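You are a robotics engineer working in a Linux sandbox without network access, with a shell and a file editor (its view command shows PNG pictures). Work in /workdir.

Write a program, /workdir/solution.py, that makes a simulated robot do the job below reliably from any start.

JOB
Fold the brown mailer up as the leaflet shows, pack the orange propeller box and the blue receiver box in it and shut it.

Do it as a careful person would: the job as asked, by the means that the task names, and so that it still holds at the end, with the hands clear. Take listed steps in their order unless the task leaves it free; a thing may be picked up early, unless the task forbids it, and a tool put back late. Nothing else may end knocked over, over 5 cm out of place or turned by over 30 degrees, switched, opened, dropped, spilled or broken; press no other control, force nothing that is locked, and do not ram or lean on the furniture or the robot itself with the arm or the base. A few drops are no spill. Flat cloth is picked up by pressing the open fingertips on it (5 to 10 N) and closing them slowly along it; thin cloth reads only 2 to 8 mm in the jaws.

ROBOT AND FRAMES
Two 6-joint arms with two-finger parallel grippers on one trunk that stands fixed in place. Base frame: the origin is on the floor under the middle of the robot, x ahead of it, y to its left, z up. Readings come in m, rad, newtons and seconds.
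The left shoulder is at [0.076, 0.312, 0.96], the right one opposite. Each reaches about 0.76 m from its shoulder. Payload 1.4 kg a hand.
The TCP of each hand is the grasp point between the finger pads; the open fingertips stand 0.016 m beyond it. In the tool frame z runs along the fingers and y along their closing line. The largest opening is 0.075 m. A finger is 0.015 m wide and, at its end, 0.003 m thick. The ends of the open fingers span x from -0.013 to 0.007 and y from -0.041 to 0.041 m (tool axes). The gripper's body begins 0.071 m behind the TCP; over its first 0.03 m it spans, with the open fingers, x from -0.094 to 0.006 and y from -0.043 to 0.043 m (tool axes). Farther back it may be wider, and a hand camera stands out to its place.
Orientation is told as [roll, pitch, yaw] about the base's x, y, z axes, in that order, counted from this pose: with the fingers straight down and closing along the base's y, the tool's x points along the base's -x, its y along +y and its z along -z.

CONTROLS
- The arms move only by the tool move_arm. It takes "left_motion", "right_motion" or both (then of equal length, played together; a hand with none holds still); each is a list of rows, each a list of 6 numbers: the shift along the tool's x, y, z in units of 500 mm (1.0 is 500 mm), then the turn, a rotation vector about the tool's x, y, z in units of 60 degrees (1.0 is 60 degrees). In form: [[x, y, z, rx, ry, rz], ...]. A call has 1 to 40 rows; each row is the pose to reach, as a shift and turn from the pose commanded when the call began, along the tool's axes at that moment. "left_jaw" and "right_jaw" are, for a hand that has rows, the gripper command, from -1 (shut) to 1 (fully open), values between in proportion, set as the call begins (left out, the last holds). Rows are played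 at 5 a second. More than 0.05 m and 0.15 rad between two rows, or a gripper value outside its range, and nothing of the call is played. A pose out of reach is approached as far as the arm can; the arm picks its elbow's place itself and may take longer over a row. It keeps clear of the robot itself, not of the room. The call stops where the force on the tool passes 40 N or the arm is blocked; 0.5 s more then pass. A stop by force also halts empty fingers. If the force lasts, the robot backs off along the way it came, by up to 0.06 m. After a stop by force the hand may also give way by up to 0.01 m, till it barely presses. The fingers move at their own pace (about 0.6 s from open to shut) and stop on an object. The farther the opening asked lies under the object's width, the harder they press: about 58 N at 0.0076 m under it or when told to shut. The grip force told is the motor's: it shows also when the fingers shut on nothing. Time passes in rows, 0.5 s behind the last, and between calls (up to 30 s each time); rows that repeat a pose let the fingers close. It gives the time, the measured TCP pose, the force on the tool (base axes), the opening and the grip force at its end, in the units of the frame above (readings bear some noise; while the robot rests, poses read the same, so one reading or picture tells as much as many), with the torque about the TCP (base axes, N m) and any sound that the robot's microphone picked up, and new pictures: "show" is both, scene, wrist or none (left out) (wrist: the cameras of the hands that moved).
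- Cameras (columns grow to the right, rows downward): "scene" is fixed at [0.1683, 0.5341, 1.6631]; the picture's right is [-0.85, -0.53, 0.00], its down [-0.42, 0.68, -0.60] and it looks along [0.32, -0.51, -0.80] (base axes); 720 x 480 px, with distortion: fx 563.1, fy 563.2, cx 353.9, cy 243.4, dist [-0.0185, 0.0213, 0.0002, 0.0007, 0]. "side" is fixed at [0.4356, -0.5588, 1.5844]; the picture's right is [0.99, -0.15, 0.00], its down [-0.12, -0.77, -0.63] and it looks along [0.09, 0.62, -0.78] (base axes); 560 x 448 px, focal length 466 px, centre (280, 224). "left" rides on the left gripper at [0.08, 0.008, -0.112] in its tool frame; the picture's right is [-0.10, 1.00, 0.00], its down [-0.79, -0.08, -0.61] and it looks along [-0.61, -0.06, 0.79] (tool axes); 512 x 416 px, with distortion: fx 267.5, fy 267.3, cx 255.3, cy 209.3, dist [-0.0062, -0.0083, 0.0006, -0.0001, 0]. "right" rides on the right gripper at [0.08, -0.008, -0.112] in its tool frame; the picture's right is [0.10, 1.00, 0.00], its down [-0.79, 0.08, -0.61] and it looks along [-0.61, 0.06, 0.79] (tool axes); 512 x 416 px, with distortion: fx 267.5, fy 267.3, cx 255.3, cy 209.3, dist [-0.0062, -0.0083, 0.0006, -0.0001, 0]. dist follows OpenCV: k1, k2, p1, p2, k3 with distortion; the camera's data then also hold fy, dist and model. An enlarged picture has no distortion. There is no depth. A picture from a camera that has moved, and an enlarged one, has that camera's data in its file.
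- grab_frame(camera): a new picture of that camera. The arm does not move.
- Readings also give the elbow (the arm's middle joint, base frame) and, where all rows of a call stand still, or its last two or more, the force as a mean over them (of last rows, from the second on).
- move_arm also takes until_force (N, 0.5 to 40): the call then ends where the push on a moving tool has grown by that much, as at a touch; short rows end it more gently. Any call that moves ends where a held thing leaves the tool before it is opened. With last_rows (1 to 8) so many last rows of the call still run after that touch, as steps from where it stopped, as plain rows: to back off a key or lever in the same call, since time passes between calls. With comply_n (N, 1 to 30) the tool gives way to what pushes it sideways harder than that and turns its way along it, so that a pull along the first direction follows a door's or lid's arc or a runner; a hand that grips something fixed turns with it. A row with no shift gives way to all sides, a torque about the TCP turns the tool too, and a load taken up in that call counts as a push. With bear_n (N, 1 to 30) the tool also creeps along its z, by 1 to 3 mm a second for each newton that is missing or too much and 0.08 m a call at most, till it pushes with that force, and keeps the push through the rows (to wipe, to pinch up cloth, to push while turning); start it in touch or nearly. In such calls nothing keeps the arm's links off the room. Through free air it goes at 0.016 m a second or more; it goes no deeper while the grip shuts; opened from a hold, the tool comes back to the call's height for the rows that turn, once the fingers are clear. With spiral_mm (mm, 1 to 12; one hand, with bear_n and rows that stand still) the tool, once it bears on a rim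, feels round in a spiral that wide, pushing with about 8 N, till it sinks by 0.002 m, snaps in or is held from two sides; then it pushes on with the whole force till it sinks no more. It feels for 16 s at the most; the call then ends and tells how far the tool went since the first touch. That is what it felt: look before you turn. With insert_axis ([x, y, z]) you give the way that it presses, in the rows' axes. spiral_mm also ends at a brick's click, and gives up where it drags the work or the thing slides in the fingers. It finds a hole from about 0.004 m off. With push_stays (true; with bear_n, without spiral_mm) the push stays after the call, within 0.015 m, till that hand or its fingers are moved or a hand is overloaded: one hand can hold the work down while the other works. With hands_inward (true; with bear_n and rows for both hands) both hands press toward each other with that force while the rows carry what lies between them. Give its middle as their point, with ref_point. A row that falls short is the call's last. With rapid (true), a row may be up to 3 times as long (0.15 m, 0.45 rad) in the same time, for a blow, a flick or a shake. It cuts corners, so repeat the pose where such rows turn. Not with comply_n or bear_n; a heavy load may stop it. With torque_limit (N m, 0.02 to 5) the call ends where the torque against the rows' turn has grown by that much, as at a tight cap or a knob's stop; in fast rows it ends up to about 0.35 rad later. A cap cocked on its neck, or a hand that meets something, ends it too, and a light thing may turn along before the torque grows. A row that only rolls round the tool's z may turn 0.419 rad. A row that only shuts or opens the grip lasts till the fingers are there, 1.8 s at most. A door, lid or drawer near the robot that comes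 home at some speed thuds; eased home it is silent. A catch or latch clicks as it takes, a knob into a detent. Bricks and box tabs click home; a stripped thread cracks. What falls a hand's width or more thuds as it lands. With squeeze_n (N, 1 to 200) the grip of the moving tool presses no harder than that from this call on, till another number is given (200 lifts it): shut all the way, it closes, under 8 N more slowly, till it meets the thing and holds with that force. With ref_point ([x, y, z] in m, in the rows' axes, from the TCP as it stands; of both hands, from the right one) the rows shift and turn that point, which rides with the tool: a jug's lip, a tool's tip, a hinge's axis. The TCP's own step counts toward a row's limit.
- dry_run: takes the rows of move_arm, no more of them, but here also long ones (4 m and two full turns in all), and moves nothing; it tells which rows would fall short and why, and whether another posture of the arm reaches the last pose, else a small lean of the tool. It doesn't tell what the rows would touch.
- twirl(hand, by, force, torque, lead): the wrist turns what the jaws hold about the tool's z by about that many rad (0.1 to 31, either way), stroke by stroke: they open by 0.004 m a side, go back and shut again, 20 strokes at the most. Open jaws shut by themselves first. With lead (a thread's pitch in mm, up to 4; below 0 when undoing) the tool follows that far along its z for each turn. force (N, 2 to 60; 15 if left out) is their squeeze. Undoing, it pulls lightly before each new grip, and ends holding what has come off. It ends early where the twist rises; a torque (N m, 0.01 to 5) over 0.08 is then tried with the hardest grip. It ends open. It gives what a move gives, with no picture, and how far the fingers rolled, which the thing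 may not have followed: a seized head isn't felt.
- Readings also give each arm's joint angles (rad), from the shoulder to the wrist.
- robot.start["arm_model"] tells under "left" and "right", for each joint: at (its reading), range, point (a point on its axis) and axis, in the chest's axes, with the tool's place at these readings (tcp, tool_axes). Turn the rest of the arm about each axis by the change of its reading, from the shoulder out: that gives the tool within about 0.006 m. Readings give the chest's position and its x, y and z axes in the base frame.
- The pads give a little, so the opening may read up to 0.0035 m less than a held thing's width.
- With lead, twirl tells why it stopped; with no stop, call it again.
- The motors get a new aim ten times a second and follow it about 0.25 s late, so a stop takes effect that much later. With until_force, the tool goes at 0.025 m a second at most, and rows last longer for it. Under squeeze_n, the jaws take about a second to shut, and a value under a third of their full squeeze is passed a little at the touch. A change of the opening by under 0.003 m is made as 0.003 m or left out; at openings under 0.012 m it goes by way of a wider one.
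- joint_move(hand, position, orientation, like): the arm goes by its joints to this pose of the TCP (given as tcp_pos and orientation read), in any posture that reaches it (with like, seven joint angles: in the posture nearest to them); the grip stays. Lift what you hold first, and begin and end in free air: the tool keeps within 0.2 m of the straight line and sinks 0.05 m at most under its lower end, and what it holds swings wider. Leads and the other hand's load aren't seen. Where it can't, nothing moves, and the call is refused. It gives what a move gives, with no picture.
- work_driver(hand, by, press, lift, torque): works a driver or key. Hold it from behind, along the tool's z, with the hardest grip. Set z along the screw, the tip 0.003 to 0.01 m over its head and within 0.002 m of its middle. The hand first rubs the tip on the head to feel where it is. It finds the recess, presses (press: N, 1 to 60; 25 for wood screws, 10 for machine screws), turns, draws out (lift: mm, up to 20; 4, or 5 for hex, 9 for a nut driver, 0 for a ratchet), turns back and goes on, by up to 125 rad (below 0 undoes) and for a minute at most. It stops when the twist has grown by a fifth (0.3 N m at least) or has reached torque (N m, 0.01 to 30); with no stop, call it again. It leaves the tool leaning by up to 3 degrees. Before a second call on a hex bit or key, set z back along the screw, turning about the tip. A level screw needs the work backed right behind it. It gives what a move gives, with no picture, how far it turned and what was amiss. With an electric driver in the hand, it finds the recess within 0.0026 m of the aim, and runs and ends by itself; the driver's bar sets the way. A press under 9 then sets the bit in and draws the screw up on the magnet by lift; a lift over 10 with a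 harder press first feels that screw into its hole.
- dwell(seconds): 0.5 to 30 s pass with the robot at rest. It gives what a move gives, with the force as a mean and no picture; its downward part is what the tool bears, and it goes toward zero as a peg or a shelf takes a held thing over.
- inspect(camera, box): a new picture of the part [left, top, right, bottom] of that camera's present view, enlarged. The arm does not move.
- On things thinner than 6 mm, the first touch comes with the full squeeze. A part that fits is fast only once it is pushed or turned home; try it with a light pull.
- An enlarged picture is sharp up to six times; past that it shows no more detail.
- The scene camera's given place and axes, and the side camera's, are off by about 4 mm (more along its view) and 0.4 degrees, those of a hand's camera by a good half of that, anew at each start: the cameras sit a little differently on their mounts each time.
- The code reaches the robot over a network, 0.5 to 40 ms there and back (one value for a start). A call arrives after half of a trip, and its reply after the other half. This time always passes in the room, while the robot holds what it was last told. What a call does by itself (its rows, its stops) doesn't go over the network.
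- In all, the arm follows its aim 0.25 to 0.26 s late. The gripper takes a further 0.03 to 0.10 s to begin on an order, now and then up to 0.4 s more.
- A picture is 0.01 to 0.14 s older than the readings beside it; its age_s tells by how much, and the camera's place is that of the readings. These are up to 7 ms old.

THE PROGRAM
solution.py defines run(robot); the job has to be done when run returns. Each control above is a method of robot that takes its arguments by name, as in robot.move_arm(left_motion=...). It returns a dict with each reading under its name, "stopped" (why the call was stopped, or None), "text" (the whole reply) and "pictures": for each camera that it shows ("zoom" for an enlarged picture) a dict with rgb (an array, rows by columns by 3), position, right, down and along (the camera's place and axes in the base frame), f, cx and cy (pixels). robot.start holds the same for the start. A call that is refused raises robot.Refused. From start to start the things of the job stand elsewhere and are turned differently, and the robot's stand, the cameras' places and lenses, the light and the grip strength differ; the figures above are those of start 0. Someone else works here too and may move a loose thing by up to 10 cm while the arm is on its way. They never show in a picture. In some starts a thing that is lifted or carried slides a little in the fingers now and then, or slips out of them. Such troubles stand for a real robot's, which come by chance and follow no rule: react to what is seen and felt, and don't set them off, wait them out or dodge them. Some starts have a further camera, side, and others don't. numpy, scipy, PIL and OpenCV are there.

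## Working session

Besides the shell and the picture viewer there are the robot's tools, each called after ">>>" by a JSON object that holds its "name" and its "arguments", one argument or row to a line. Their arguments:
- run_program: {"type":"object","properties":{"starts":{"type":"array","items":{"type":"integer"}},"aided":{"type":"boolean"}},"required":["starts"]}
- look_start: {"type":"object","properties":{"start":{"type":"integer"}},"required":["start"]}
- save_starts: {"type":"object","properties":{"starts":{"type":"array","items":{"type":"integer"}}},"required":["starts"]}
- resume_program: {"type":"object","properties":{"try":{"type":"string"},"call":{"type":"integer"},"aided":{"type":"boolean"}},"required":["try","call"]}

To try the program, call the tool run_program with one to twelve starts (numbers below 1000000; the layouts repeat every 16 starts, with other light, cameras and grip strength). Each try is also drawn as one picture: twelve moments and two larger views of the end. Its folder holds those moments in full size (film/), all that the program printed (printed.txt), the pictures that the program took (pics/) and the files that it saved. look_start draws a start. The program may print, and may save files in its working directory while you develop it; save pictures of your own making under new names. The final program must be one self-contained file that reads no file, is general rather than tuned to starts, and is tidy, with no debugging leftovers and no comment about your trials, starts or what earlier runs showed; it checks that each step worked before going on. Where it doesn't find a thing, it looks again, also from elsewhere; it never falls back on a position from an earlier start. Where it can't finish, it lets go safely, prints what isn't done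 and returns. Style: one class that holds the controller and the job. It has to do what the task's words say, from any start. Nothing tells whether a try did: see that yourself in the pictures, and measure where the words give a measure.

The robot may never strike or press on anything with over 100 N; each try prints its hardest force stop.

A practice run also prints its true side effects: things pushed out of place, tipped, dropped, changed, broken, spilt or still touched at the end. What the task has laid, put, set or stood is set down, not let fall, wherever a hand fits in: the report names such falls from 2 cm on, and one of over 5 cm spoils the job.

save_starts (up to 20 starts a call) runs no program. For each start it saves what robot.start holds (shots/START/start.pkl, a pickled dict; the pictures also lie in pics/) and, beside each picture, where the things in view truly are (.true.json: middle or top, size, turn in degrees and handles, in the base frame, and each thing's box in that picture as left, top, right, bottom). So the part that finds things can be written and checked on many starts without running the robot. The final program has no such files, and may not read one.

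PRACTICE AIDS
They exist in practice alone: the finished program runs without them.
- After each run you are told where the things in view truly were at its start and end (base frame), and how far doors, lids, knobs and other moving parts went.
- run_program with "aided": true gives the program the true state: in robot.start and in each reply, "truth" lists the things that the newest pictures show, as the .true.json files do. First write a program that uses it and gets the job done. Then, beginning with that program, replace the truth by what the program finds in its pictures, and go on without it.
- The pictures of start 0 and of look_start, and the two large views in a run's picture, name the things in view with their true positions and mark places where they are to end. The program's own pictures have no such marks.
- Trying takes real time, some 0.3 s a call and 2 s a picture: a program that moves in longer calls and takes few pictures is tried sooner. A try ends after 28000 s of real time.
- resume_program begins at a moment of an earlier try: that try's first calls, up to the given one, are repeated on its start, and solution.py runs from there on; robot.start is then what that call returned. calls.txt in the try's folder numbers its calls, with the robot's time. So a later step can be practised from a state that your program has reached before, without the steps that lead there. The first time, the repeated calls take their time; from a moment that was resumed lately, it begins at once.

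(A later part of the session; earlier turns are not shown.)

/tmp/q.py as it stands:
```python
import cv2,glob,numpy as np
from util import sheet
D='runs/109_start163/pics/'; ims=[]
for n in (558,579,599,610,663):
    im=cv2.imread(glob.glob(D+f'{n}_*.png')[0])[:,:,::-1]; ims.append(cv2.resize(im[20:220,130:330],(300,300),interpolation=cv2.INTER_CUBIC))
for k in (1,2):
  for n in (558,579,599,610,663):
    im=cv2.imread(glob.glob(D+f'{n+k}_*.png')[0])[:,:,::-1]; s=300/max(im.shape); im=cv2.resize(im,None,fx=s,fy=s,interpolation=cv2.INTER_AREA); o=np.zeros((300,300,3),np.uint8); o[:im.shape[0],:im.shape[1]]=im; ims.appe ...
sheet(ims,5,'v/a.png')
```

```bash
cd /workdir && cat src/c_motion.py | head -60 && cat src/y_job.py && grep -n "colour_of\|warmth\|\.green" src/*.py
```

```text
class MailerJob:
    """Controller and job. A step that is cut short raises InterruptedError: its stage is then taken up again from what
    is seen. RuntimeError ends the job."""

    def __init__(self, robot):
        self.robot = robot
        self.reply = robot.start
        self.error = {hand: np.zeros(24) for hand in SIDE}
        self.command = {hand: self.read_pose(hand) for hand in SIDE}
        self.aim = {hand: self.tip(hand) for hand in SIDE}
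        pictures = {camera: make_view(picture) for camera, picture in robot.start['pictures'].items()}
        self.seat = {hand: inv(self.read_pose(hand)) @ pictures[hand].given for hand in SIDE}
        self.fixed = {camera: view for camera, view in pictures.items() if camera not in SIDE}
        self.skew = {camera: np.zeros(6) for camera in pictures}
        self.mat = np.array([[130.0, -600], [830, 600]])
        self.mailer = self.seen_at = self.crosswise = self.bench = self.shutting = shift(400)
        self.fold, self.otherwise, self.doubt = dict(FLAT), dict(FLAT), {}
        self.box, self.missed_at = {}, np.zeros(3)
        self.clicks = 0
        self.adrift = set()
        self.least_found = 0.3

    # ---------------------------------------------------------------- arm model

    @staticmethod
    def links(hand, joints):
        """Frames at the shoulder, elbow, forearm's end, wrist and fingertips."""
        side, q = SIDE[hand], np.degrees(joints)
        shoulder = shift(60, 300 * side, 960 - TABLE_HEIGHT) @ turn('z', -side * q[0]) @ shift(20) @ turn('y', q[1])
        elbow = shoulder @ shift(z=264) @ turn('y', q[2])
        forearm = elbow @ shift(-60, 0, 245) @ turn('y', q[3] - 180)
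        wrist = forearm @ shift(z=-74) @ turn('x', side * (q[4] - 90))
        return shoulder, elbow, forearm, wrist, wrist @ turn('z', side * q[5]) @ turn('y', 180) @ shift(44, 0, 182.3)

    @staticmethod
    def solve(hand, pose):
        """Joint angles for a fingertip pose of the ideal arm, and the slack (rad) to its limits."""
        side = SIDE[hand]
        wrist = apply(pose, [-44, 0, -182.3]) - [60, 300 * side, 960 - TABLE_HEIGHT]
        swing = np.arctan2(wrist[1], wrist[0])
        m = turn('z', -np.degrees(swing)) @ pose @ turn('y', 180)
        pitch = np.arctan2(m[0, 2], m[2, 2])
        out, up = np.hypot(*wrist[:2]) - 20 + 74 * np.sin(pitch), wrist[2] + 74 * np.cos(pitch)
        upper, fore = 264, np.hypot(245, 60)
        stretch = (out ** 2 + up ** 2 - upper ** 2 - fore ** 2) / (2 * upper * fore)
        bend = np.arccos(np.clip(stretch, -1, 1))
        q2 = np.arctan2(out, up) - np.arctan2(fore * np.sin(bend), upper + fore * np.cos(bend))
        q3 = bend + np.arctan2(60, 245)
        q = np.array([-side * swing, q2, q3, pitch + np.pi - q2 - q3, np.pi / 2 - side * np.arcsin(np.clip(m[1, 2], -1, 1)),
                      side * np.arctan2(m[1, 0], m[1, 1])])
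        return q, min((q - JOINT_RANGE[:, 0]).min(), (JOINT_RANGE[:, 1] - q).min(), 2 * (0.97 - stretch))

    def weight_torques(self, hand, joints):
        shoulder, elbow, forearm, wrist, tips = self.links(hand, joints)
        pivots = np.array([frame[:3, 3] for frame in (shoulder, elbow, forearm, wrist, wrist)])
        axes = np.array([shoulder[:3, 1]] * 3 + [SIDE[hand] * wrist[:3, 0], SIDE[hand] * wrist[:3, 2]])
        centres = np.array([pivots[:2].mean(0), pivots[1:3].mean(0), pivots[3], pivots[3], apply(tips, [-40, 0, -96])])
        arms = (centres[None] - pivots[:, None]) * np.triu(np.tile([1.5, 1.0, 0.45, 0.4, 0.6], (5, 1)))[..., None]
        arms = arms.sum(1) * 9.8e-3
        return np.r_[0, arms[:, 0] * axes[:, 1] - arms[:, 1] * axes[:, 0]]

    # ---------------------------------------------------------------- the job

    @staticmethod
    def until(done, trouble, tries=3):
        """Count the tries of a step until its check holds."""
        for attempt in range(tries):
            if done():
                return
            yield attempt
        if not done():
            raise RuntimeError(trouble)

    def prepare(self):
        """Calibrate, and choose the blank's places: crosswise for front and back wall, then with the lid to the far side."""
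        for _ in range(3):
            self.find_blank()
            if self.calibrate():
                break
        else:
            raise RuntimeError('the cameras and the arms do not agree')
        middle = np.clip(self.mat[:, 1].mean(), -90, 55)
        lid_side = np.sign(middle + 15 * self.mailer[0, 0])
        place = shift(np.clip(self.mat[0, 0] + 130, 350, 415), lid_side * max(lid_side * middle - 76, -38))
        self.crosswise = place @ turn('z', 90 - 90 * lid_side)
        self.bench = shift(max(405, self.mat[0, 0] + 55), middle) @ turn('z', -90)
        self.shutting = shift(400, np.clip(middle, -75, -30)) @ turn('z', -93)

    def clear_way(self):
        """Move the boxes aside where they lie within the flat blank's reach."""
        def clearance(name, pose):
            return card.query(apply(pose, BOX_SHEETS[name].points[BOX_SHEETS[name].rows[0]])[:, :2])[0].min()

        def out_of_the_way(name):
            self.locate(name)
            return clearance(name, self.box[name]) > 18

        def merit(spot):
            beside = min(130, np.linalg.norm(spot - self.box[other]))
            outlying = max(0, spot[0, 3] - 520) + max(0, abs(spot[1, 3] - self.mat[:, 1].mean()) - 295)
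            across = (spot - self.bench)[1, 3] * (self.box[name] - self.bench)[1, 3] < 0
            way = np.linalg.norm(spot - self.box[name])
            return min(42, clearance(name, spot)) + beside / 2 - outlying / 6 - way / 40 - 100 * across

        places = [*self.places_toward(self.crosswise, [0, 48, 0], 0.999, 12), self.bench]
        card = KDTree(np.vstack([apply(place, points) for place in places for points in (BLANK.points, [[0, 290, 0]])])[:, :2])
        spots = [shift(x, y) for x in np.arange(max(310, self.mat[0, 0] + 45), min(590, self.mat[1, 0] - 40), 15)
                 for y in np.arange(self.mat[0, 1], self.mat[1, 1], 12)]
        self.locate('blue')
        for name, other in zip(BOXES, reversed(BOXES)):
            for _ in self.until(lambda: out_of_the_way(name), f'the {name} box is in the way', 7):
                self.fetch(name, max(spots, key=merit), range(0, 360, 90 if name == 'blue' else 180), (15, 5, 28, 38))
        self.watch(*SIDE)

    def lift_edge(self, panel, attempt=0):
        """Loosen a flap until a fingertip can get behind its edge; with each attempt that takes more."""
        hand = self.hand_at(panel)
        *manner, out = {'front': (25, 57.2, 15, 24, 90), 'tuck': (0, 52.8, 15, 24, 190)}.get(panel, (-15, 56.1, 20, 30, 130))
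        for _ in range(4):
            if self.outline()[list(FLAT).index(panel)][:, 2].max() > 7 + 4 * attempt:
                return
            self.loosen(panel, *manner)
            self.watch(hand, out=out)

    def raise_front(self):
        for attempt in self.until(lambda: self.fold['front'] > 70, 'the front wall is not up', 4):
            if not attempt or not self.placed(self.crosswise, 2.5):
                self.slide_blank(self.crosswise)
            self.lift_edge('front', attempt)
            self.fold_front()
            self.watch(*SIDE)

    def raise_back(self):
        for attempt in self.until(lambda: self.fold['back'] > 68, 'the back wall is not up', 4):
            self.steer(self.crosswise, 2)
            self.watch(self.hand_at('back'), out=190)
            self.lift_edge('tuck', attempt)
            self.fold_back()
            self.watch(*SIDE, out=100, height=50)

    def fold_ears(self):
        self.steer(self.bench)
        for hand in SIDE:
            self.lift_edge(hand + ' inner')
        for hand in SIDE:
            for wall in ('back', 'front'):
                for _ in self.until(lambda: self.fold[f'{hand} {wall} ear'] > 72, f'the {hand} {wall} ear is not in'):
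                    self.hold_floor(OTHER[hand], -20)
                    self.fold_ear(hand, wall)
                    self.watch(hand)

    def raise_sides(self):
        self.steer(self.bench, 3)
        for hand in ('right', 'left'):
            for attempt in self.until(lambda: min(self.fold[hand + ' top'], self.fold[hand + ' outer']) > 22,
                                      f'the {hand} side wall is not up'):
                self.hold_floor(OTHER[hand])
                self.lift_edge(hand + ' inner', attempt)
                self.raise_side(hand)
                self.watch(hand, out=100)

    def roll_sides(self):
        self.steer(self.bench, 3.5)
        for hand in SIDE:
            for _ in self.until(lambda: self.fold[hand + ' top'] + self.fold[hand + ' inner'] > 165,
                                f'the {hand} wall is not locked', 4):
                self.hold_floor(OTHER[hand])
                for wall in ('front', 'back'):
                    if self.fold[wall] < 83:
                        self.square_wall(hand, wall)
                        self.watch(hand, out=100)
                self.roll_side(hand)
                self.watch(hand, out=100)
        for panel in set(self.doubt) - {'lid', 'tuck', 'left wing', 'right wing'}:
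            self.fold[panel] = self.otherwise[panel] = 90.0
            del self.doubt[panel]

    def top_seen(self, name):
        """For each camera, the hands' first, at which of the places within the mailer's walls it sees a box's top."""
        views = self.paint(self.watch(*SIDE), name, on_card=True)
        return np.array([sample(view.colour * view.free, project(view, apply(self.mailer, INSIDE))) > 0.5 for view in views])

    def packed(self, name):
        return 4 * self.top_seen(name).sum(1).max() > 0.2 * BOXES[name][:2].prod()

    def pack(self):
        for name, y, *manner in (('orange', 6, (0, 180), (15, 5, 28, 36)), ('blue', -20, (-90,), (21, 15, 26), 18)):
            for attempt in self.until(lambda: self.packed(name), f'the {name} box is not packed', 8):
                self.steer(self.bench, 1 if attempt else 2)
                self.locate(name)
                hand = self.fetch(name, self.mailer @ shift(0, y, CARD), *manner)
                if hand and name == 'orange':
                    self.push_back(hand)

    def clear_front(self):
        """See to it that the blue box leaves the tuck flap its room behind the front wall."""
        for _ in range(3):
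            top = INSIDE[self.top_seen('blue')[:2].all(0)]
            self.say('blue top %d %s'%(len(top),len(top) and (np.percentile(top[:, 1], 95), np.percentile(top[:, 0], [3, 97]).mean())))
            if len(top) < 30 or np.percentile(top[:, 1], 95) > 1:
                return
            self.draw_off_wall(np.percentile(top[:, 0], [3, 97]).mean())

    def fold_wings(self):
        for hand in ('right', 'left'):
            for _ in self.until(lambda: self.fold[hand + ' wing'] > 82, f'the {hand} wing is not in'):
                self.steer(self.shutting, 1 if hand == 'right' else 2.5)
                self.stand_by(hand, out=90, height=60)
                self.hold_lid(OTHER[hand])
                self.fold_wing(hand)
                self.free_lid(OTHER[hand])
                self.watch(*SIDE, out=90, height=60)

    def fold_tuck(self):
        for _ in self.until(lambda: self.fold['tuck'] > 48, 'the tuck flap is not folded'):
            self.steer(self.shutting, 2.5)
            self.stand_by('left', out=90, height=60)
            self.hold_lid('right')
            self.bend_tuck('right')
            self.free_lid('right')
            self.watch(*SIDE, out=90, height=60)

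    def shut(self):
        for _ in self.until(lambda: self.fold['lid'] > 68, 'the tuck flap is not in'):
            self.steer(self.shutting, 1.3)
            self.stand_by('right', out=130, height=60)
            self.hold('left', self.beside('left', [74, -48, 57], 14, 47), 11)
            self.bow_tuck('right')
            if self.fold['tuck'] > 82 and 20 < self.fingertip_on('right', 'tuck') < 54:
                self.wedge_tuck('right')
            self.draw_back('left')
            self.stand_by('left', out=130, height=60)
            self.sight_lid('right', self.fold['lid'], self.fold['tuck'] + 10, 9)
            for lid in (48, 71):
                if self.fold['tuck'] > 102:
                    self.swing_lid('right', lid)
            if self.fold['lid'] > 62:
                self.lay_lid('right')
            else:
                self.let_go()
                self.expect('lid', 0.6 * self.fold['lid'], 12)
                self.expect('tuck', 62, 12)
            self.watch(*SIDE)
        for _ in range(3):
            self.press_lid('right')
            self.watch(*SIDE)
            if self.fold['lid'] > 87:
                return
        raise RuntimeError('the lid does not stay shut')

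    def recover(self):
        """Find the mailer anew, whatever has become of it."""
        self.doubt = {panel: 20.0 for panel in list(FLAT)[1:] if self.fold[panel] != 90}
        for _ in self.vantages():
            with suppress(InterruptedError):
                self.look(*SIDE, stray=20)
                return self.watch(*SIDE, out=120, height=50)
        raise RuntimeError('the mailer is not to be seen')

    def work_through(self, stage):
        for attempt, self.least_found in enumerate((0.3, 0.3, 0.25, 0.25)):
            try:
                if attempt:
                    self.let_go()
                if attempt and stage != self.prepare:
                    self.recover()
                return stage()
            except (InterruptedError, self.robot.Refused) as cause:
                self.note('interrupted', cause)
                trouble = cause
        raise RuntimeError(trouble)

    def run(self):
        stages = {self.prepare: 'finding the mailer', self.clear_way: 'making room', self.raise_front: 'the front wall',
                  self.raise_back: 'the back wall', self.fold_ears: 'the ears', self.raise_sides: 'the outer side walls',
                  self.roll_sides: 'the inner side walls', self.pack: 'packing', self.clear_front: 'room for the tuck flap',
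                  self.fold_wings: 'the wings', self.fold_tuck: 'the tuck flap', self.shut: 'shutting the lid'}
        try:
            for stage in list(stages):
                self.work_through(stage)
                del stages[stage]
        except RuntimeError as trouble:
            print(f'Stopped, as {trouble}. Not done: {", ".join(stages.values())}.')
            with suppress(InterruptedError, self.robot.Refused):
                self.let_go()
        with suppress(InterruptedError, self.robot.Refused):
            self.park(*SIDE)
src/b_card.py:84:                           light=(red + green + blue) / 3, warmth=red - blue - 0.05, green=green - (red + blue) / 2)
src/b_card.py:129:def colour_of(thing, view, on_card=False):
src/b_card.py:132:    red_over_green, green_over_blue = view.warmth / 2 - view.green, view.warmth / 2 + view.green
src/b_card.py:133:    mat = np.minimum((-view.warmth - 0.15) / 0.08, (0.03 - green_over_blue) / 0.05)
src/b_card.py:135:    margins = {'mailer': [view.warmth / 0.25],
src/b_card.py:194:        slopes = np.array([[cv2.Sobel(image, -1, *order) / 4 for order in ((1, 0), (0, 1))] for image in (view.light, view.warmth)])
src/b_card.py:205:        light, warmth, match, free = (sample(image, lines) for image in (view.light, view.warmth, view.colour, view.free))
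src/b_card.py:206:        strength = np.hypot(light[:, 7:-3] - light[:, 3:-7], warmth[:, 7:-3] - warmth[:, 3:-7])
src/d_vision.py:49:            view.colour = view.match = colour_of(thing, view, on_card)
src/d_vision.py:68:        blue, cells = plan(views, lambda view: colour_of('mat', view)), MAT_SIZE[::-1] // 4
```

```bash
cd /workdir && cat src/f_steps.py; cp /tmp/q.py t26.py && python t26.py
```

```text
    # ---------------------------------------------------------------- sliding the mailer

    def slide(self, tracks):
        """Press the shut fingertips on a thing at the first point of each hand's track and draw it along the rest. The soft
        arms trail their aim, so the aim leads, and at the end it makes up for what is still missing."""
        def slack(hand, way):
            gap = min(self.clutter_gap(self.balls(hand, shift(z=-pose[2, 3]) @ pose, 0)) for pose in way[::3])
            return min(0.1, gap / 200, self.reachable(hand, way[::3] + [shift(z=70) @ way[-1]]))

        def best_way(hand, lean):
            track, ahead = tracks[hand], np.gradient(tracks[hand], axis=0)
            ahead /= np.linalg.norm(ahead, axis=1, keepdims=True) + 0.1
            points = np.vstack([track[[0] * 4], track + 13 * ahead, track[-1] + 25 * ahead[-1]]) + [0, 0, 1.5]
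            return max(([hand_pose(point, SIDE[hand] * camera, lean) for point in points] for camera in (120, 90, 150, 65, 180)),
                       key=lambda way: slack(hand, way))

        ways = max(({hand: best_way(hand, lean) for hand in tracks} for lean in (0, 8, 16, 28, 40)),
                   key=lambda ways: min(slack(*pair) for pair in ways.items()))
        bearing = {'bear_n': 6, 'insert_axis': (-ways[min(ways)][0][2, :3]).tolist()}
        self.travel({hand: shift(z=4) @ way[0] for hand, way in ways.items()}, dict.fromkeys(ways, 0))
        self.play({hand: way[:-1] + way[-2:-1] for hand, way in ways.items()}, **bearing)
        missing = {hand: np.clip(track[-1] - self.tip(hand)[:3, 3], -20, 20)[:2] for hand, track in tracks.items()}
        self.glide({hand: [shift(*missing[hand]) @ self.aim[hand]] for hand in tracks}, pace=5, rest=2, **bearing)
        for lift in (60, 30, 30):
            if min(self.tip(hand)[2, 3] - track[-1, 2] for hand, track in tracks.items()) < 18:
                self.glide({hand: [shift(z=lift) @ self.aim[hand]] for hand in tracks})
        for hand in tracks:
            self.resync(hand)

    def places_toward(self, goal, pivot, share, count):
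        """Poses of the mailer on a share of the way to the goal, turning about the pivot."""
        way = apply(goal, pivot) - apply(self.mailer, pivot)
        swing = wrap(heading(goal[:, 0]) - heading(self.mailer[:, 0]))
        return [shift(*way * min(1, 2 * k if share < 1 else k)) @ self.mailer @ shift(*pivot) @ turn('z', swing * k)
                @ inv(shift(*pivot)) for k in np.linspace(0, share, count)]

    def placed(self, goal, slack=1.0):
        off = inv(goal) @ self.mailer
        return np.hypot(*off[:2, 3]) < 15 * slack and abs(heading(off[:, 0])) < 6 * slack

    def slide_blank(self, goal):
        """Draw and turn the flat blank with both hands to a pose in which both arms can work on it."""
        rows, columns = np.nonzero(cv2.distanceTransform(np.uint8(BLANK.chart >= 0), cv2.DIST_L2, 3)[::10, ::10] > 24)
        spots = np.c_[columns * 10 - 300, rows * 10 - 300, np.full(len(rows), CARD)]

        def usable(share):
            tracks = np.stack([apply(place, spots) for place in self.places_toward(goal, [0, 48, 0], share, 26)], 1)
            return {hand: tracks[(tracks[..., 0].min(1) > max(270, self.mat[0, 0] + 5)) &
                                 (np.hypot(tracks[..., 0] - 60, tracks[..., 1] - 300 * side).max(1) < 505)]
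                    for hand, side in SIDE.items()}

        for _ in self.until(lambda: self.placed(goal), 'the blank would not slide into place', 16):
            swing = abs(wrap(heading(goal[:, 0]) - heading(self.mailer[:, 0])))
            for share in np.array([1, 0.6]) / np.ceil(swing / 60 + 0.01):
                tracks = usable(share)
                apart = tracks['left'][:, None, ::5] - tracks['right'][None, :, ::5]
                score = np.minimum(apart[..., 1].min(2), 270) - 0.05 * np.abs(apart[..., 0]).max(2)
                if score.size and score.max() > 222:
                    left, right = np.unravel_index(score.argmax(), score.shape)
                    self.slide({'left': tracks['left'][left], 'right': tracks['right'][right]})
                    self.mailer = self.places_toward(goal, [0, 48, 0], share, 2)[-1]
                    break
            else:
                way = apply(goal, [0, 48, 0]) - apply(self.mailer, [0, 48, 0])
                starts = apply(self.mailer, spots)
                starts = starts[np.minimum(starts[:, 0], starts[:, 0] + way[0]) > max(270, self.mat[0, 0] + 5)]
                far = {hand: np.hypot(starts[:, 0] - 60, starts[:, 1] - 300 * side) for hand, side in SIDE.items()}
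                hand = min(far, key=lambda hand: far[hand].min())
                start = starts[(np.maximum(far[hand], 470) + 0.1 * np.linalg.norm(starts - self.mailer[:3, 3], axis=1)).argmin()]
                self.park(OTHER[hand])
                self.slide({hand: start + np.outer(np.linspace(0, 1, 26), way)})
                self.mailer = shift(*way) @ self.mailer
            self.watch(*SIDE, stray=30)

    def park(self, *hands):
        away = {hand: self.parked(hand) for hand in hands if np.abs(self.aim[hand] - self.parked(hand)).max() > 1}
        if away:
            self.travel(away)

    # ---------------------------------------------------------------- folding

    def crease(self, panel):
        """Frame on the table under a panel's crease in the flat blank, x pointing away from the middle."""
        return self.mailer @ BLANK.creases[panel][0]

    def across(self, crease, pad, out, lean, reach):
        """A hand that closes across a crease, its camera toward the robot and its fingers swung outward by `out`. The
        point `pad` lies on the closing line at the fingertips, `reach` outward of the middle."""
        side = -np.sign(crease[0, 1])
        middle = np.array(pad) - reach * np.array([cos(out), 0, sin(out)])
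        return crease @ hand_pose(middle, 90 * side, lean, -side * out)

    def hand_at(self, panel):
        """The hand on whose side a panel lies."""
        return 'left' if self.crease(panel)[1, 0] > 0 else 'right'

    def loosen(self, panel, ahead, length, lean, swing):
        """Raise a flat flap a little, so far `ahead` of its middle: one fingertip bears inside the crease while the other
        takes the flap's edge and swings it up."""
        hand, crease = self.hand_at(panel), self.crease(panel)
        along = ahead * np.sign(crease[0, 1])
        self.travel({hand: self.across(crease, [length + 5.5, along, 6], -0.8, lean, 37.5)}, {hand: 75})
        with suppress(InterruptedError):
            self.press(hand, 20)
            self.move(hand, jaw=0, rest=7, squeeze_n=12)
            self.press(hand, 24)
            width, depth = self.opening(hand), self.aim[hand][2, 3] + 1
            inner = (inv(crease) @ self.tip(hand))[0, 3] - width / 2
            for out in range(3, swing + 1, 3):
                if self.opening(hand) > length:
                    self.move(hand, self.across(crease, [inner, along, depth], out, lean, -width / 2), pace=6, rest=0)
                    depth -= np.clip((27 - self.push(hand)) / 4, -1, 2)
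            self.robot.dwell(seconds=4)
        self.say('loosened',hand[0],[panel],((0,0,0),200))
        self.move(hand, shift(z=2) @ self.tip(hand), jaw=75, rest=4, squeeze_n=200)
        self.rise(hand, 40, rest=0)
        self.expect(panel, 10, 6)

    def hold(self, hand, pose, force):
        """Bear on the floor with shut fingers. That may draw the mailer along, so the other hand's camera looks again."""
        self.travel({hand: shift(z=7) @ pose}, {hand: 0})
        self.press(hand, force)
        self.look(OTHER[hand])

    def ramp(self, crease, angle, radius, along, out, beyond, width, lean=12):
        """The outer finger's pad on a flap's edge that stands at an angle, the fingertip `beyond` it."""
        edge = [radius * cos(angle), along, CARD + radius * sin(angle)]
        return self.across(crease, edge, out, lean, width / 2) @ shift(z=beyond)

    def fold_front(self):
        hand = self.hand_at('front')
        self.hold(OTHER[hand], self.across(self.crease('front'), [-87, 0, CARD], 32, 12, 0), 14)
        crease = self.crease('front')
        along = 22 * np.sign(crease[0, 1])

        def pose(angle, radius):
            return self.ramp(crease, angle, radius, along, np.interp(angle, [16, 50, 140], [-24, -28, -26]),
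                             np.interp(angle, [26, 58, 90, 140], [12, 14, 11, 6]), 24)

        self.travel({hand: self.across(crease, [62, along, 3], -24, 12, 12)}, {hand: 24})
        self.move(hand, pose(26, 50), pace=6, rest=0)
        self.move(hand, *[pose(angle, np.interp(angle, [26, 60], [50, 53])) for angle in range(30, 143, 4)], pace=8)
        self.say('front on',hand[0],['front','left front ear'],((0,0,0),200))
        self.robot.dwell(seconds=12)
        self.move(hand, *[pose(angle, 55) for angle in range(134, 65, -6)], pace=8, rest=0)
        self.rise(hand, 45)
        self.rise(OTHER[hand], 30)
        self.expect('front', 90, 35)
        for end in SIDE:
            self.expect(end + ' front ear', -24, 12)

    def fold_back(self):
        hand = self.hand_at('back')
        self.hold(OTHER[hand], self.across(self.crease('back'), [-37, 0, CARD], 31, 12, 0), 17)
        crease = self.crease('back')
        P=['back','lid','tuck']; Z=((0,60,50),200)

        def under(angle, radius):
            return self.ramp(crease, angle, radius, 0, np.interp(angle, [3, 20, 45, 70], [-24, -28, -22, -4]),
                             np.interp(angle, [3, 15, 50], [8, 12, 20]), 40)

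        def holding(angle, grip, back=0, lead=0):
            hinge = np.array([57 * cos(angle), 0, 57 * sin(angle) + CARD / 2])
            return self.across(crease, hinge + grip * np.array([sin(back), 0, cos(back)]), -back, 12, lead)

        def leading(angle):
            return holding(angle, grip - np.interp(angle, [0, 20, 80, 104], [0, -2, -1, 3]),
                           np.interp(angle, [40, 90, 112, 140], [0, 18, 18, 0]),
                           np.interp(angle, [0, 50, 95, 112, 138], [4, 18, 18, 8, 3]))

        def wall():
            return heading(apply(inv(crease) @ self.tip(hand), [0, 0, grip])[::2])

        edge = apply(inv(BLANK.creases['back'][0]) @ panel_frames(self.fold)['tuck'], [0, 260.5, -CARD])[::2]
        first, radius = max(2.8, heading(edge)), np.hypot(*edge)
        start = shift(*crease[:3, 0] * 13) @ under(first, radius)
        self.travel({hand: start @ shift(z=-first / 2)}, {hand: 40})
        scoop = [under(angle, radius - np.interp(angle, [3, 10, 70], [0, 2, 4])) for angle in np.arange(first, 71, 2.5)]
        self.move(hand, start, *scoop, self.across(crease, [70, 0, 96], -2, 12, 20), pace=10)
        self.move(hand, holding(0, 88), jaw=0, rest=5)
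        self.press(hand, 6)
        grip = self.tip(hand)[2, 3] - CARD / 2
        self.move(hand, *map(leading, range(0, 97, 4)), pace=6)
        self.say('96 %.0f'%wall(),hand[0],P,Z)
        angle = 96
        while wall() < 106 and angle < 124:
            angle += 6
            self.move(hand, leading(angle), pace=6)
        away = self.across(crease, [-84, 0, 80], 31, 12, 0)
        self.move(OTHER[hand], away, shift(*crease[:3, 0] * -100) @ away)
        self.move(hand, *map(leading, range(angle + 4, 155, 4)), pace=6)
        self.say('back on',hand[0],P,Z)
        self.robot.dwell(seconds=12)
        self.move(hand, *[holding(angle, grip, (148 - angle) / 3) for angle in range(144, 91, -4)], pace=6)
        self.move(hand, jaw=45, rest=3)
        self.move(hand, self.aim[hand] @ shift(z=-95))
        for panel, angle, doubt in (('back', 87, 28), ('lid', -23, 28), ('tuck', 20, 15), ('left back ear', -20, 12),
                                    ('right back ear', -20, 12), ('left wing', 0, 5), ('right wing', 0, 5)):
            self.expect(panel, angle, doubt)

    def steer(self, goal, slack=1.0):
        """Take the front wall between the fingers and draw the mailer to a pose."""
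        if self.placed(goal, slack):
            return
        for _ in self.until(lambda: self.placed(goal), 'the mailer would not turn into place', 6):
            lid = self.obstacles([])
            lid = lid[np.abs(lid[:, 2]) > 70]
            grips = [(hand, hand_pose([30 * side, -51 - 45 * cos(self.fold['front']), 34], 90 - 90 * side, lean))
                     for hand in SIDE for side in (1, -1) for lean in (0, 15, 30)]
            grips = [(hand, grip) for hand, grip in grips if self.mailer[1, 1] * SIDE[hand] < 0.5
                     and self.apart(self.balls(hand, self.mailer @ grip, 44), lid) > 3
                     and self.reachable(hand, [self.mailer @ grip]) > 0.05]
            if not grips:
                return
            for share in (1, 0.6, 0.3):
                places = self.places_toward(goal, [0, 0, 0], share, 25)
                slacks = [min(self.reachable(hand, [shift(z=z) @ place @ grip for place in places[::6] for z in (0, 60)]),
                              0.05 + self.apart(self.balls(hand, self.mailer @ grip, 44), lid) / 60) for hand, grip in grips]
                if max(slacks) > 0.05:
                    break
            hand, grip = grips[np.argmax(slacks)]
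            self.park(OTHER[hand])
            self.travel({hand: shift(z=50) @ self.mailer @ grip}, {hand: 44})
            self.move(hand, self.mailer @ grip, pace=10)
            self.move(hand, jaw=0, rest=5)
            self.move(hand, *[shift(z=2.5) @ place @ grip for place in places], places[-1] @ grip, pace=8, rest=2)
            self.move(hand, jaw=30, rest=4)
            self.rise(hand, 60)
            self.mailer = places[-1]
            self.watch(*SIDE, stray=14)

    def beside(self, hand, point, lean, out, reach=0.0):
        """A hand at its own end of the mailer, closing along X, with the camera toward the robot and the wrist tilted
        outward. The point's X counts outward; it lies on the closing line, `reach` inward of the fingertips' middle."""
        x, y, z = point
        side = SIDE[hand]
        return self.at([-side * (x + reach * cos(out)), y, z - reach * sin(out)], -90, lean, side * out)

    def hold_floor(self, hand, y=0):
        if self.tip(hand)[2, 3] > 15:
            self.stand_by(OTHER[hand], out=110)
            self.hold(hand, self.beside(hand, [14, y, CARD], 24, 22), 22)

    def fold_ear(self, hand, wall):
        """Sweep an ear inward with the shut fingertips, low down so that its wall hardly gives."""
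        ear, last = f'{hand} {wall} ear', 146

        def pose(angle, behind=6):
            give = np.interp(angle, [90, 150], [0, 6])
            frame = panel_frames({**self.fold, ear: angle, wall: min(87, self.fold[wall]) - give})[ear]
            x, y, z = apply(frame, [-SIDE[hand] * 119, 66 if wall == 'back' else -66, -behind])
            return self.beside(hand, [abs(x), y, z], np.interp(angle, [0, 70], [14, 31 if wall == 'back' else 23]), 47)

        first = self.fold[ear] - 3
        start = pose(first, 20)
        self.travel({hand: start @ shift(z=-40)}, {hand: 0})
        self.move(hand, start, *map(pose, np.linspace(first, last, 18)), pace=8, rest=2)
        self.robot.dwell(seconds=6)
        self.move(hand, *map(pose, np.linspace(last, 60, 10)), pose(60) @ shift(z=-50), pace=10)
        self.say('ear off','',[wall,ear],((-SIDE[hand]*80,0,30),110))
        self.expect(ear, 86, 35)
        self.expect(wall, self.fold[wall] - 5, 8)

    def raise_side(self, hand):
        """Scoop the side flap up, then pinch it and break its upper crease, so that this crease leads in the roll."""
        crease = self.crease(hand + ' outer')

        def under(angle, radius, beyond):
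            return self.ramp(crease, angle, radius, 0, np.interp(angle, [5, 40, 70], [-30, -34, -30]), beyond, 36, 20)

        def pinch(outer, slope, reach=0):
            top = [57 * cos(outer), -8 * crease[0, 1], CARD / 2 + 57 * sin(outer)]
            return self.across(crease, top, slope - 90, 20, reach) @ shift(z=3)

        P=[hand+' '+n for n in ('outer','top','inner','front ear','back ear')]+['front','back']; Z=((-SIDE[hand]*110,0,50),130)
        self.travel({hand: self.across(crease, [123, 0, 3], -30, 20, 18)}, {hand: 36})
        self.move(hand, under(10, 116, 15), pace=5, rest=0)
        self.move(hand, *[under(angle, 116, 15) for angle in range(15, 71, 5)], pinch(62, 62, 16), pace=8)
        self.move(hand, pinch(62, 62), jaw=0, pace=4, rest=4, squeeze_n=20)
        self.move(hand, *[pinch(angle, angle) for angle in range(70, 95, 8)], pace=7, rest=4)
        self.say('up',hand[0],P,Z)
        self.move(hand, *[pinch(94 - 62 * k, 94 + 10 * k) for k in np.linspace(0, 1, 9)], pace=7, rest=2)
        self.say('bent',hand[0],P[:3],Z)
        self.move(hand, pinch(42, 86), jaw=40, pace=10, squeeze_n=200)
        self.move(hand, self.aim[hand] @ shift(z=-80))
        self.say('raised',hand[0],P,Z)
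        for panel, angle in (('outer', 36), ('top', 37), ('inner', 10)):
            self.expect(f'{hand} {panel}', angle, 14)

    def square_wall(self, hand, wall):
        """Take an ear between the fingers and draw its wall upright."""
        ear, sign = f'{hand} {wall} ear', 1 if wall == 'back' else -1

        def pose(angle):
            frame = panel_frames({**self.fold, wall: angle, ear: 88})[ear]
            x, y, z = apply(frame, [-SIDE[hand] * 113, sign * 78, 0])
            return self.beside(hand, [abs(x), y, z], 21 + sign * (angle - 80) / 2, 0)

        first = self.fold[wall]
        self.travel({hand: pose(first) @ shift(z=-45)}, {hand: 34})
        self.move(hand, pose(first), pace=10)
        self.move(hand, jaw=0, rest=5, squeeze_n=8)
        way = [shift(*self.mailer[:3, 1] * -sign * k * 9) @ pose(first + k * (94 - first)) for k in np.linspace(0, 1, 5)]
        self.move(hand, *way, pace=4, rest=3)
        P=[hand+' '+n for n in ('front ear','back ear')]+['front','back']
        self.move(hand, self.tip(hand), jaw=30, rest=3, squeeze_n=200)
        self.move(hand, self.aim[hand] @ shift(z=-45))
        self.say('levelled','',P,((-SIDE[hand]*80,0,50),110))
        self.expect(wall, 88, 8)

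    def roll_side(self, hand):
        """Push the side flap up and over the ears with one finger, close the other on it, and draw its tab down."""
        def on_inner(outer, rolled, radius, out, width, behind=2.0):
            slope, top = outer + rolled, outer + min(90, 0.8 * rolled)
            x = 86 + 57 * cos(outer) + 4.7 * cos(top) + radius * cos(slope) + behind * sin(slope)
            z = CARD / 2 + 57 * sin(outer) + 4.7 * sin(top) + radius * sin(slope) - behind * cos(slope)
            return self.beside(hand, [x, 0, z], 21, out, width / 2)

        P=[hand+' '+n for n in ('outer','top','inner','front ear','back ear')]+['front','back']; Z=((-SIDE[hand]*80,0,50),110)
        outer, rolled = self.fold[hand + ' outer'], self.fold[hand + ' top'] + self.fold[hand + ' inner']
        start = on_inner(outer, rolled, 38, 30, 60, 24)
        self.travel({hand: start @ shift(z=-30)}, {hand: 60})
        self.move(hand, start, on_inner(outer + 10, rolled + 3, 38, 30, 60, 8), on_inner(72, rolled + 5, 37, 28, 60, 4),
                  on_inner(86, max(50, rolled + 10), 36, 26, 60), on_inner(92, max(65, rolled + 15), 35, 24, 60),
                  on_inner(92, 80, 34, 22, 60), pace=7)
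        for rolled, out, width in ((84, 21, 45), (104, 17, 41), (122, 13, 35), (138, 9, 28), (152, 5, 20)):
            self.move(hand, on_inner(91, rolled, 33, out, width), jaw=width, pace=6, rest=0)
        self.move(hand, self.beside(hand, [79, 0, 13], 21, 0), pace=6, rest=0)
        self.move(hand, self.beside(hand, [83, 0, 17], 21, 0), jaw=0, rest=6, squeeze_n=40)
        self.say('shut',hand[0],P,Z)
        clicks, height = self.clicks, self.tip(hand)[2, 3]
        self.move(hand, jaw=0, rest=2, squeeze_n=14)
        for sink in (7, 11, 15, 18):
            if self.clicks == clicks:
                self.move(hand, self.beside(hand, [83, 0, height - sink], 21, 0), pace=3)
                self.say('z%d'%sink,hand[0],P[:3],Z)
        self.move(hand, shift(z=2) @ self.tip(hand), jaw=30, rest=3, squeeze_n=200)
        self.rise(hand, 70)
        self.say('off',hand[0],P,Z)
        for panel, sprung in (('outer', 51), ('top', 55), ('inner', 55)):
            self.expect(f'{hand} {panel}', 90, 4 if self.clicks > clicks else 16, sprung)
```

View /workdir/v/a.png

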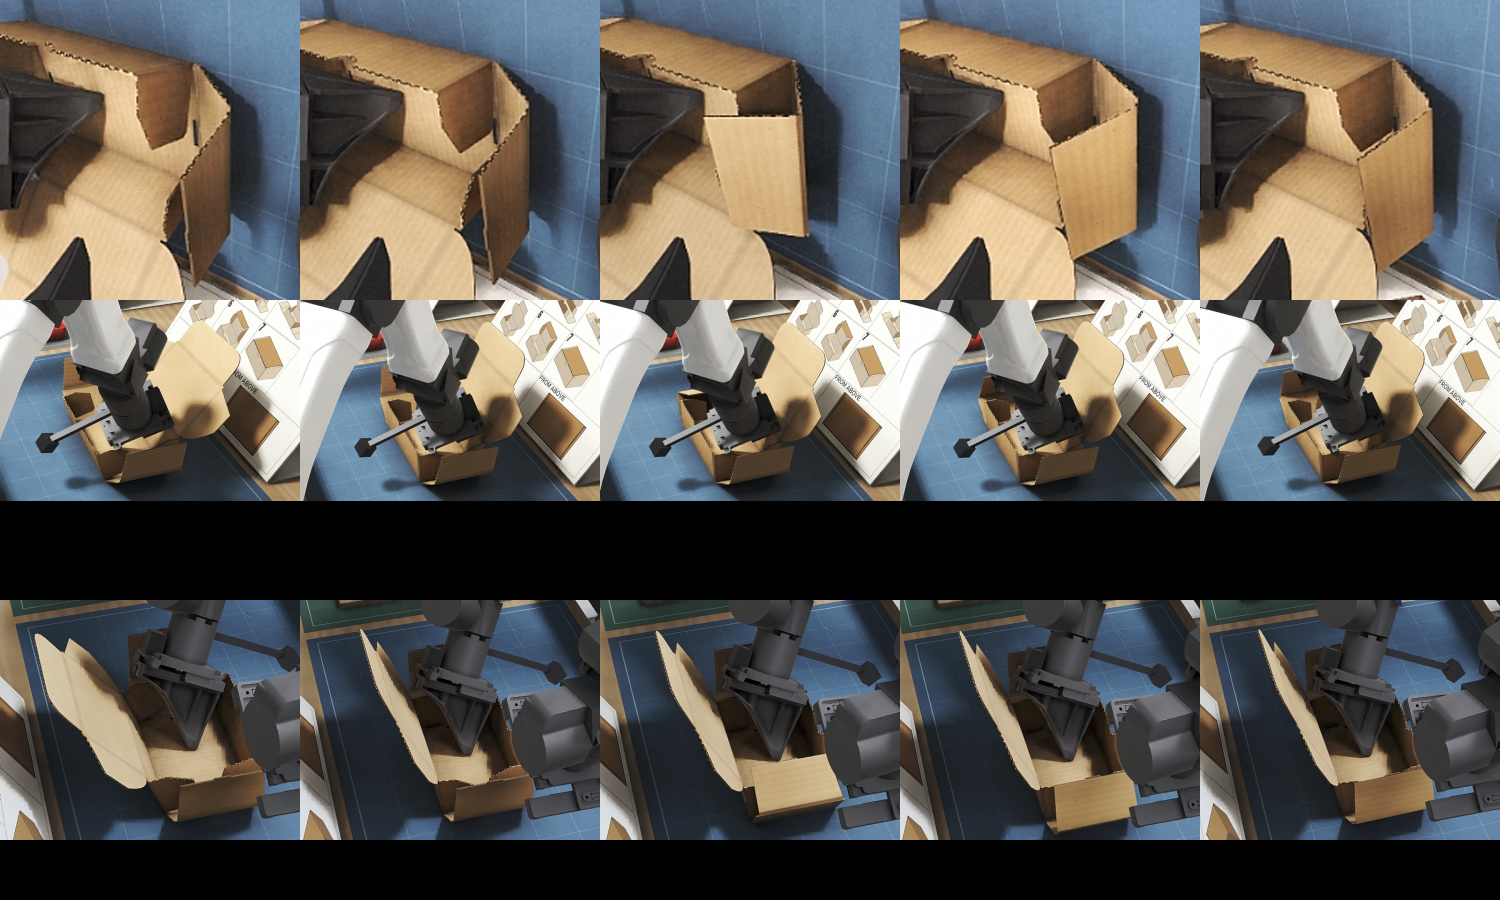

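```bash
cd /workdir && cat t26.py; cat rp.py; cat dev.py | head -120
```

```text
import cv2,glob,numpy as np
from util import sheet
D='runs/109_start163/pics/'; ims=[]
for n in (558,579,599,610,663):
    im=cv2.imread(glob.glob(D+f'{n}_*.png')[0])[:,:,::-1]; ims.append(cv2.resize(im[20:220,130:330],(300,300),interpolation=cv2.INTER_CUBIC))
for k in (1,2):
  for n in (558,579,599,610,663):
    im=cv2.imread(glob.glob(D+f'{n+k}_*.png')[0])[:,:,::-1]; s=300/max(im.shape); im=cv2.resize(im,None,fx=s,fy=s,interpolation=cv2.INTER_AREA); o=np.zeros((300,300,3),np.uint8); o[:im.shape[0],:im.shape[1]]=im; ims.append(o)
sheet(ims,5,'v/a.png')
exec(open('off.py').read())
from util import loadpic,sheet as csheet
import time,json
def looks(run): return sorted(glob.glob(f'runs/{run}*/look_*.pkl'),key=lambda f:(f.split('/')[1],int(f.split('_')[-1][:-4])))
def load(f,ids=None):
    d=pickle.load(open(f,'rb')); j=object.__new__(Dev); j.__dict__.update(d['state']); j.robot=SimpleNamespace(truth=d['truth'],n=0); views=[]
    for k,v in enumerate(d['views']):
        if ids: p=loadpic(glob.glob(f.rsplit('/',1)[0]+f'/pics/{ids+k:03d}_*.png')[0])
        else: p={**v.pic,'rgb':cv2.imdecode(v.pic['rgb'],1)}
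        w=j.mask_arms(v.camera,make_view(p)); w.rgb=p['rgb']; views.append(w)
    return j,views,d['stray']
def errs(j,pose,fold,lim=3.5):
    M,f=j.true_state(); D=inv(M)@pose
    return D[:2,3],round(heading(D[:,0])),{n.replace('left ','L').replace('right ','R'):(round(fold[n]),round(f[n])) for n in f if abs(fold[n]-f[n])>lim}
def show(views,pose,fold,sheet=BLANK,px=700,path='v/a.png'):
    ims=[]
    for v in views:
        im=(v.rgb*(.55+.45*v.free[...,None])).astype(np.uint8); c,m,o,w=draw(v,sheet,pose,fold)
        for i in np.nonzero(w>0)[0]: cv2.line(im,*[tuple((c[k]*16).astype(int).tolist()) for k in (i,sheet.following[i])],(255,0,0),1,cv2.LINE_AA,4)
        ims.append(cv2.resize(im,None,fx=px/max(im.shape),fy=px/max(im.shape),interpolation=cv2.INTER_AREA))
    csheet(ims,min(len(ims),1400//px),path)
# ---- development harness
import pickle, base64, zlib, time
from scipy.spatial import cKDTree
np.set_printoptions(precision=1,suppress=True,linewidth=200)
class Proxy:
    def __init__(s,r,n=0): s.dry=0; s._r=r; s.n=n; s.start=r.start; s.Refused=r.Refused; s.truth={}; s.note(r.start)
    def note(s,o):
        for t in o.get('truth',[]) if isinstance(o,dict) else []: s.truth[t['name']]=t
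    def __getattr__(s,k):
        f=getattr(s._r,k)
        def g(**kw):
            if k=='move_arm' and getattr(s,'dry',0):
                t=s._r.dry_run(**{a:b for a,b in kw.items() if a.endswith('motion')})['text']; s.n+=1
                if 'short' in t and 'no row' not in t.lower(): print('DRY',s.n,'gap',round(s.dry),t[:150])
            s.n+=1; o=f(**kw); s.note(o)
            if k in('inspect','grab_frame'): s.pic=o['pictures']['zoom' if k=='inspect' else kw['camera']]
            if k=='move_arm':
                if o['stopped']: print('STOP',s.n,o['stopped'][:150])
                elif not o['text'].startswith('time_s'): print('NOTE',s.n,o['text'].split('time_s')[0][:250])
                for w in ('click','thud','crack','sound'):
                    if w in o['text']: i=o['text'].find(w); print('SOUND',s.n,o['text'][max(0,i-30):i+50].replace('\n',' ')); break
            return o
        return g
def _i(v): return ','.join(str(round(float(x))) for x in v)
def tname(n):
    return 'brown mailer '+{'front':'front wall','back':'back wall','tuck':'tuck flap'}.get(n,n).replace('outer','outer wall').replace('inner','inner wall').replace(' top',' wall top').replace('wing','lid wing')
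def _box(lo,hi,st):
    g=[np.linspace(a,b,max(2,int(np.ceil((b-a)/st))+1)) for a,b in zip(lo,hi)]
    P=np.stack(np.meshgrid(*g,indexing='ij'),-1).reshape(-1,3); return P[((P==lo)|(P==hi)).any(1)]
def _cyl(a,b,r,st):
    a,b=np.array(a,float),np.array(b,float); d=b-a; L=np.linalg.norm(d); d/=L
    u=np.cross(d,[.3,.5,.81]); u/=np.linalg.norm(u); v=np.cross(d,u); t=np.linspace(0,2*np.pi,int(2*np.pi*r/st)+1)[:-1]
    ring=np.outer(np.cos(t),u)+np.outer(np.sin(t),v)
    return np.vstack([a+d*s+ring*r for s in np.linspace(0,L,int(L/st)+2)]+[a+ring[::2]*r/2,b+ring[::2]*r/2,[a,b]])
def _fing():
    P=[]
    for d in np.r_[0,3,7,np.arange(12,85,6)]:
        x0=np.interp(d,[0,16,40,58,68,72,90],[-8,-20,-40,-60,-90,-95,-95]); x1=np.interp(d,[0,30],[4.5,6]); t=np.interp(d,[0,30,75,90],[3,9.5,25,25])
        for x in np.linspace(x0,x1,int((x1-x0)/7)+2):
            tt=3+(t-3)*np.clip((x-x0)/(-20-x0+1e-9),.45,1) if x<-20 else t
            P+=[(x,0,-d),(x,tt,-d)]+([(x,tt/2,-d)] if tt>10 and x in(x0,x1) else [])
    return np.array(P)
_F=_fing()
_B={sg:np.vstack([_box([-94,-43,-101],[6,43,-87],10),_cyl([-48,0,-101],[-48,0,-206],30,11),_box([-104,-15,-128],[-80,15,-91],10),_box([-15,-6+8*sg,-135],[66,6+8*sg,-123],12),_box([66,-13+8*sg,-146],[97,13+8*sg,-115],10)]) for sg in(1,-1)}
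def cloud(j,h,T,w,arm=True):
    P=apply(T,np.vstack([_F+[0,w/2,0],(_F+[0,w/2,0])*[1,-1,1],_B[SIDE[h]]]))
    if not arm: return P
    S,E,G,W,_=j.links(h,j.solve(h,T)[0]); y=S[:3,1]; A=lambda F,*p:apply(F,p)
    return np.vstack([P,_cyl(A(G,25,0,-74),A(G,90,0,-74),33,14),_cyl(A(G,35,0,-44),G[:3,3],30,16),_cyl(G[:3,3]-y*42,G[:3,3]+y*42,36,16),_cyl(G[:3,3],A(E,-60,0,0),36,20),_cyl(E[:3,3]-y*50,E[:3,3]+y*50,50,22)])
PANELS={n:(a,b,c,np.c_[o,np.zeros(len(o))]) for n,(a,b,c,o) in mailer_panels().items()}
def pframes(ang):
    T={}
    for n,(par,c,a,_) in PANELS.items():
        H=turn('z',a)@shift(c); T[n]=shift(z=.75) if par is None else T[par]@H@turn('y',-ang.get(n,0))@inv(H)
    return T
def polydist(P,poly):
    a=poly[:,:2]; b=np.roll(a,-1,0); d=b-a; v=P[:,None,:2]-a
    t=np.clip((v*d).sum(-1)/(d*d).sum(-1),0,1); e=np.linalg.norm(v-t[...,None]*d,axis=-1).min(1)
    cr=((a[:,1]>P[:,None,1])!=(b[:,1]>P[:,None,1]))&(v[...,0]<v[...,1]*d[:,0]/(d[:,1]+1e-12))
    return np.hypot(np.where(cr.sum(1)%2,0,e),P[:,2])
def shelfgap(P):
    e=np.stack([P[:,0]-172,P[:,2]-155],1); return (np.linalg.norm(np.maximum(e,0),axis=1)+np.minimum(e.max(1),0)).min()
def cardgap(j,P,ang,lim=12):
    T=pframes(ang); g={n:polydist(apply(inv(j.mailer@T[n]),P),PANELS[n][3]).min() for n in PANELS}
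    return {n:round(float(v)) for n,v in g.items() if v<lim}
class Dev(MailerJob):
    AIDED=True; CHECK=True
    def play(s,paths,jaws=None,**o):
        if s.CHECK:
            n=max(map(len,paths.values())); w={h:(jaws or {}).get(h,s.opening(h)) for h in SIDE}; lo=dict(gap=999,shelf=999,slack=9)
            for i in sorted({*range(0,n,3),n-1}):
                T={h:paths[h][min(i,len(paths[h])-1)] if h in paths else s.aim[h] for h in SIDE}
                P={h:cloud(s,h,T[h],w[h]) for h in SIDE}
                lo['gap']=min(lo['gap'],cKDTree(P['left']).query(P['right'][::2],distance_upper_bound=60)[0].min())
                for h in paths: lo['shelf']=min(lo['shelf'],shelfgap(P[h])); lo['slack']=min(lo['slack'],s.joints_for(h,T[h])[1])
            s.robot.dry=lo['gap']<45 and lo['gap']
            if lo['gap']<12 or lo['shelf']<3 or lo['slack']<.02: print('WARN',s.robot.n+1,list(paths),{k:round(float(v),2) for k,v in lo.items()})
        r=MailerJob.play(s,paths,jaws,**o)
        for h in paths:
            e=s.tip(h)[:3,3]-s.aim[h][:3,3]
            if np.linalg.norm(e)>20 and len(paths[h])>1 and paths[h][-1] is paths[h][-2]: print('FAR',s.robot.n,h,e,np.round(s.reply[h+'_force']))
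        return r
    def local_tip(s,h): return inv(s.mailer)@s.tip(h)
    def usecal(s,st):
        for h in SIDE:
            c=CAL[st,h]; tool=shift(z=-16)@twist(np.r_[np.array(c['tp'])*1000,c['tr']])@shift(z=16)
            s.error[h]=np.r_[c['off'],c['sag'],untwist(tool),np.array(c['bp'])*1000,c['br']]; s.aim[h]=s.true_pose(h,s.command[h])
    def zoom(s,p=(0,0,30),half=150,cam=None):
        cam=cam or getattr(s,'CAM','scene'); pics=s.__dict__.setdefault('_pics',{})
        if cam not in pics: pics[cam]={k:v for k,v in s.robot.grab_frame(camera=cam)['pictures'][cam].items() if k!='rgb'}
        c=pics[cam]; d=(apply(s.mailer,p)+[0,0,740])/1000-c['position']; z=d@c['along']; u,v=c['f']*(d@c['right'])/z+c['cx'],c['f']*(d@c['down'])/z+c['cy']; r=c['f']*half/1000/z
        W,H=(720,480) if cam=='scene' else (560,448)
        return s.robot.inspect(camera=cam,box=[int(max(0,u-r)),int(max(0,v-r)),int(min(W,u+r)),int(min(H,v+r))])
    def true_state(s):
        t=s.robot.truth; m=t['brown mailer']
        return shift(m['centre'][0]*1000,m['centre'][1]*1000)@turn('z',m['yaw']),{n:t[tname(n)]['now'] if tname(n) in t else 0. for n in PANELS}
    def true_boxes(s):
        for n,k in (('orange','orange propeller box'),('blue','blue receiver box')):
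            t=s.robot.truth[k]; s.box[n]=shift(t['centre'][0]*1000,t['centre'][1]*1000,t['foot_top_z'][0]*1000-740)@turn('z',t['yaw'])
    def boxes(s):
        keep=dict(s.box); s.true_boxes(); M=s.true_state()[0]
        print({n:(_i((inv(M)@b)[:3,3]),round(heading((inv(M)@b)[:,0]))) for n,b in s.box.items()}); s.box=keep
    def cheat(s,*a,**k):
        s.zoom(*a,**k); s.mailer,s.fold=s.true_state()
    def say(s,tag,hands='',parts=(),pic=None):
        if not getattr(s,'VERB',0): return
        if pic is not None: s.zoom(*pic)
        out=[s.robot.n,tag]
        for h in SIDE:
            if h[0] in hands:
                p=s.local_tip(h)[:3,3]; out+=[h[0],_i(p),'e',_i(p-(inv(s.mailer)@s.aim[h])[:3,3]),'F',_i(s.mailer[:3,:3].T@s.reply[h+'_force']),'w',round(s.opening(h))]
        if parts and 'brown mailer' in s.robot.truth:
            M,f=s.true_state(); D=inv(s.mailer)@M; out+=['|',_i([f[n] for n in parts]),'|',_i([*D[:2,3],heading(D[:,0]),s.robot.truth['brown mailer']['tilt']])]
        for n,k in (('orange','orange propeller box'),('blue','blue receiver box')):
            if str(tag).endswith(n) and k in s.robot.truth: t=s.robot.truth[k]; out+=['box',_i(apply(inv(s.tip('left' if hands=='l' else 'right')),np.array(t['centre'])*1000-[0,0,740])),'tilt',t.get('tilt')]
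        print(*out)
    def check(s,name):
        d={k:v for k,v in s.__dict__.items() if k not in('robot','reply','start','fixed')}; d['_fixed']={c:_strip(v) for c,v in s.fixed.items()}; d['_shape']={c:v.free.shape for c,v in s.fixed.items()}; d['_n']=s.robot.n; d['_reply']={k:v for k,v in s.reply.items() if k not in('pictures','truth','text')}; d['_truth']=s.robot.truth
        pickle.dump(d,open(f'ck_{name}.pkl','wb')); print('CK',name,s.robot.n,'t',s.reply['time_s'])
def begin(robot,cls=None):
```

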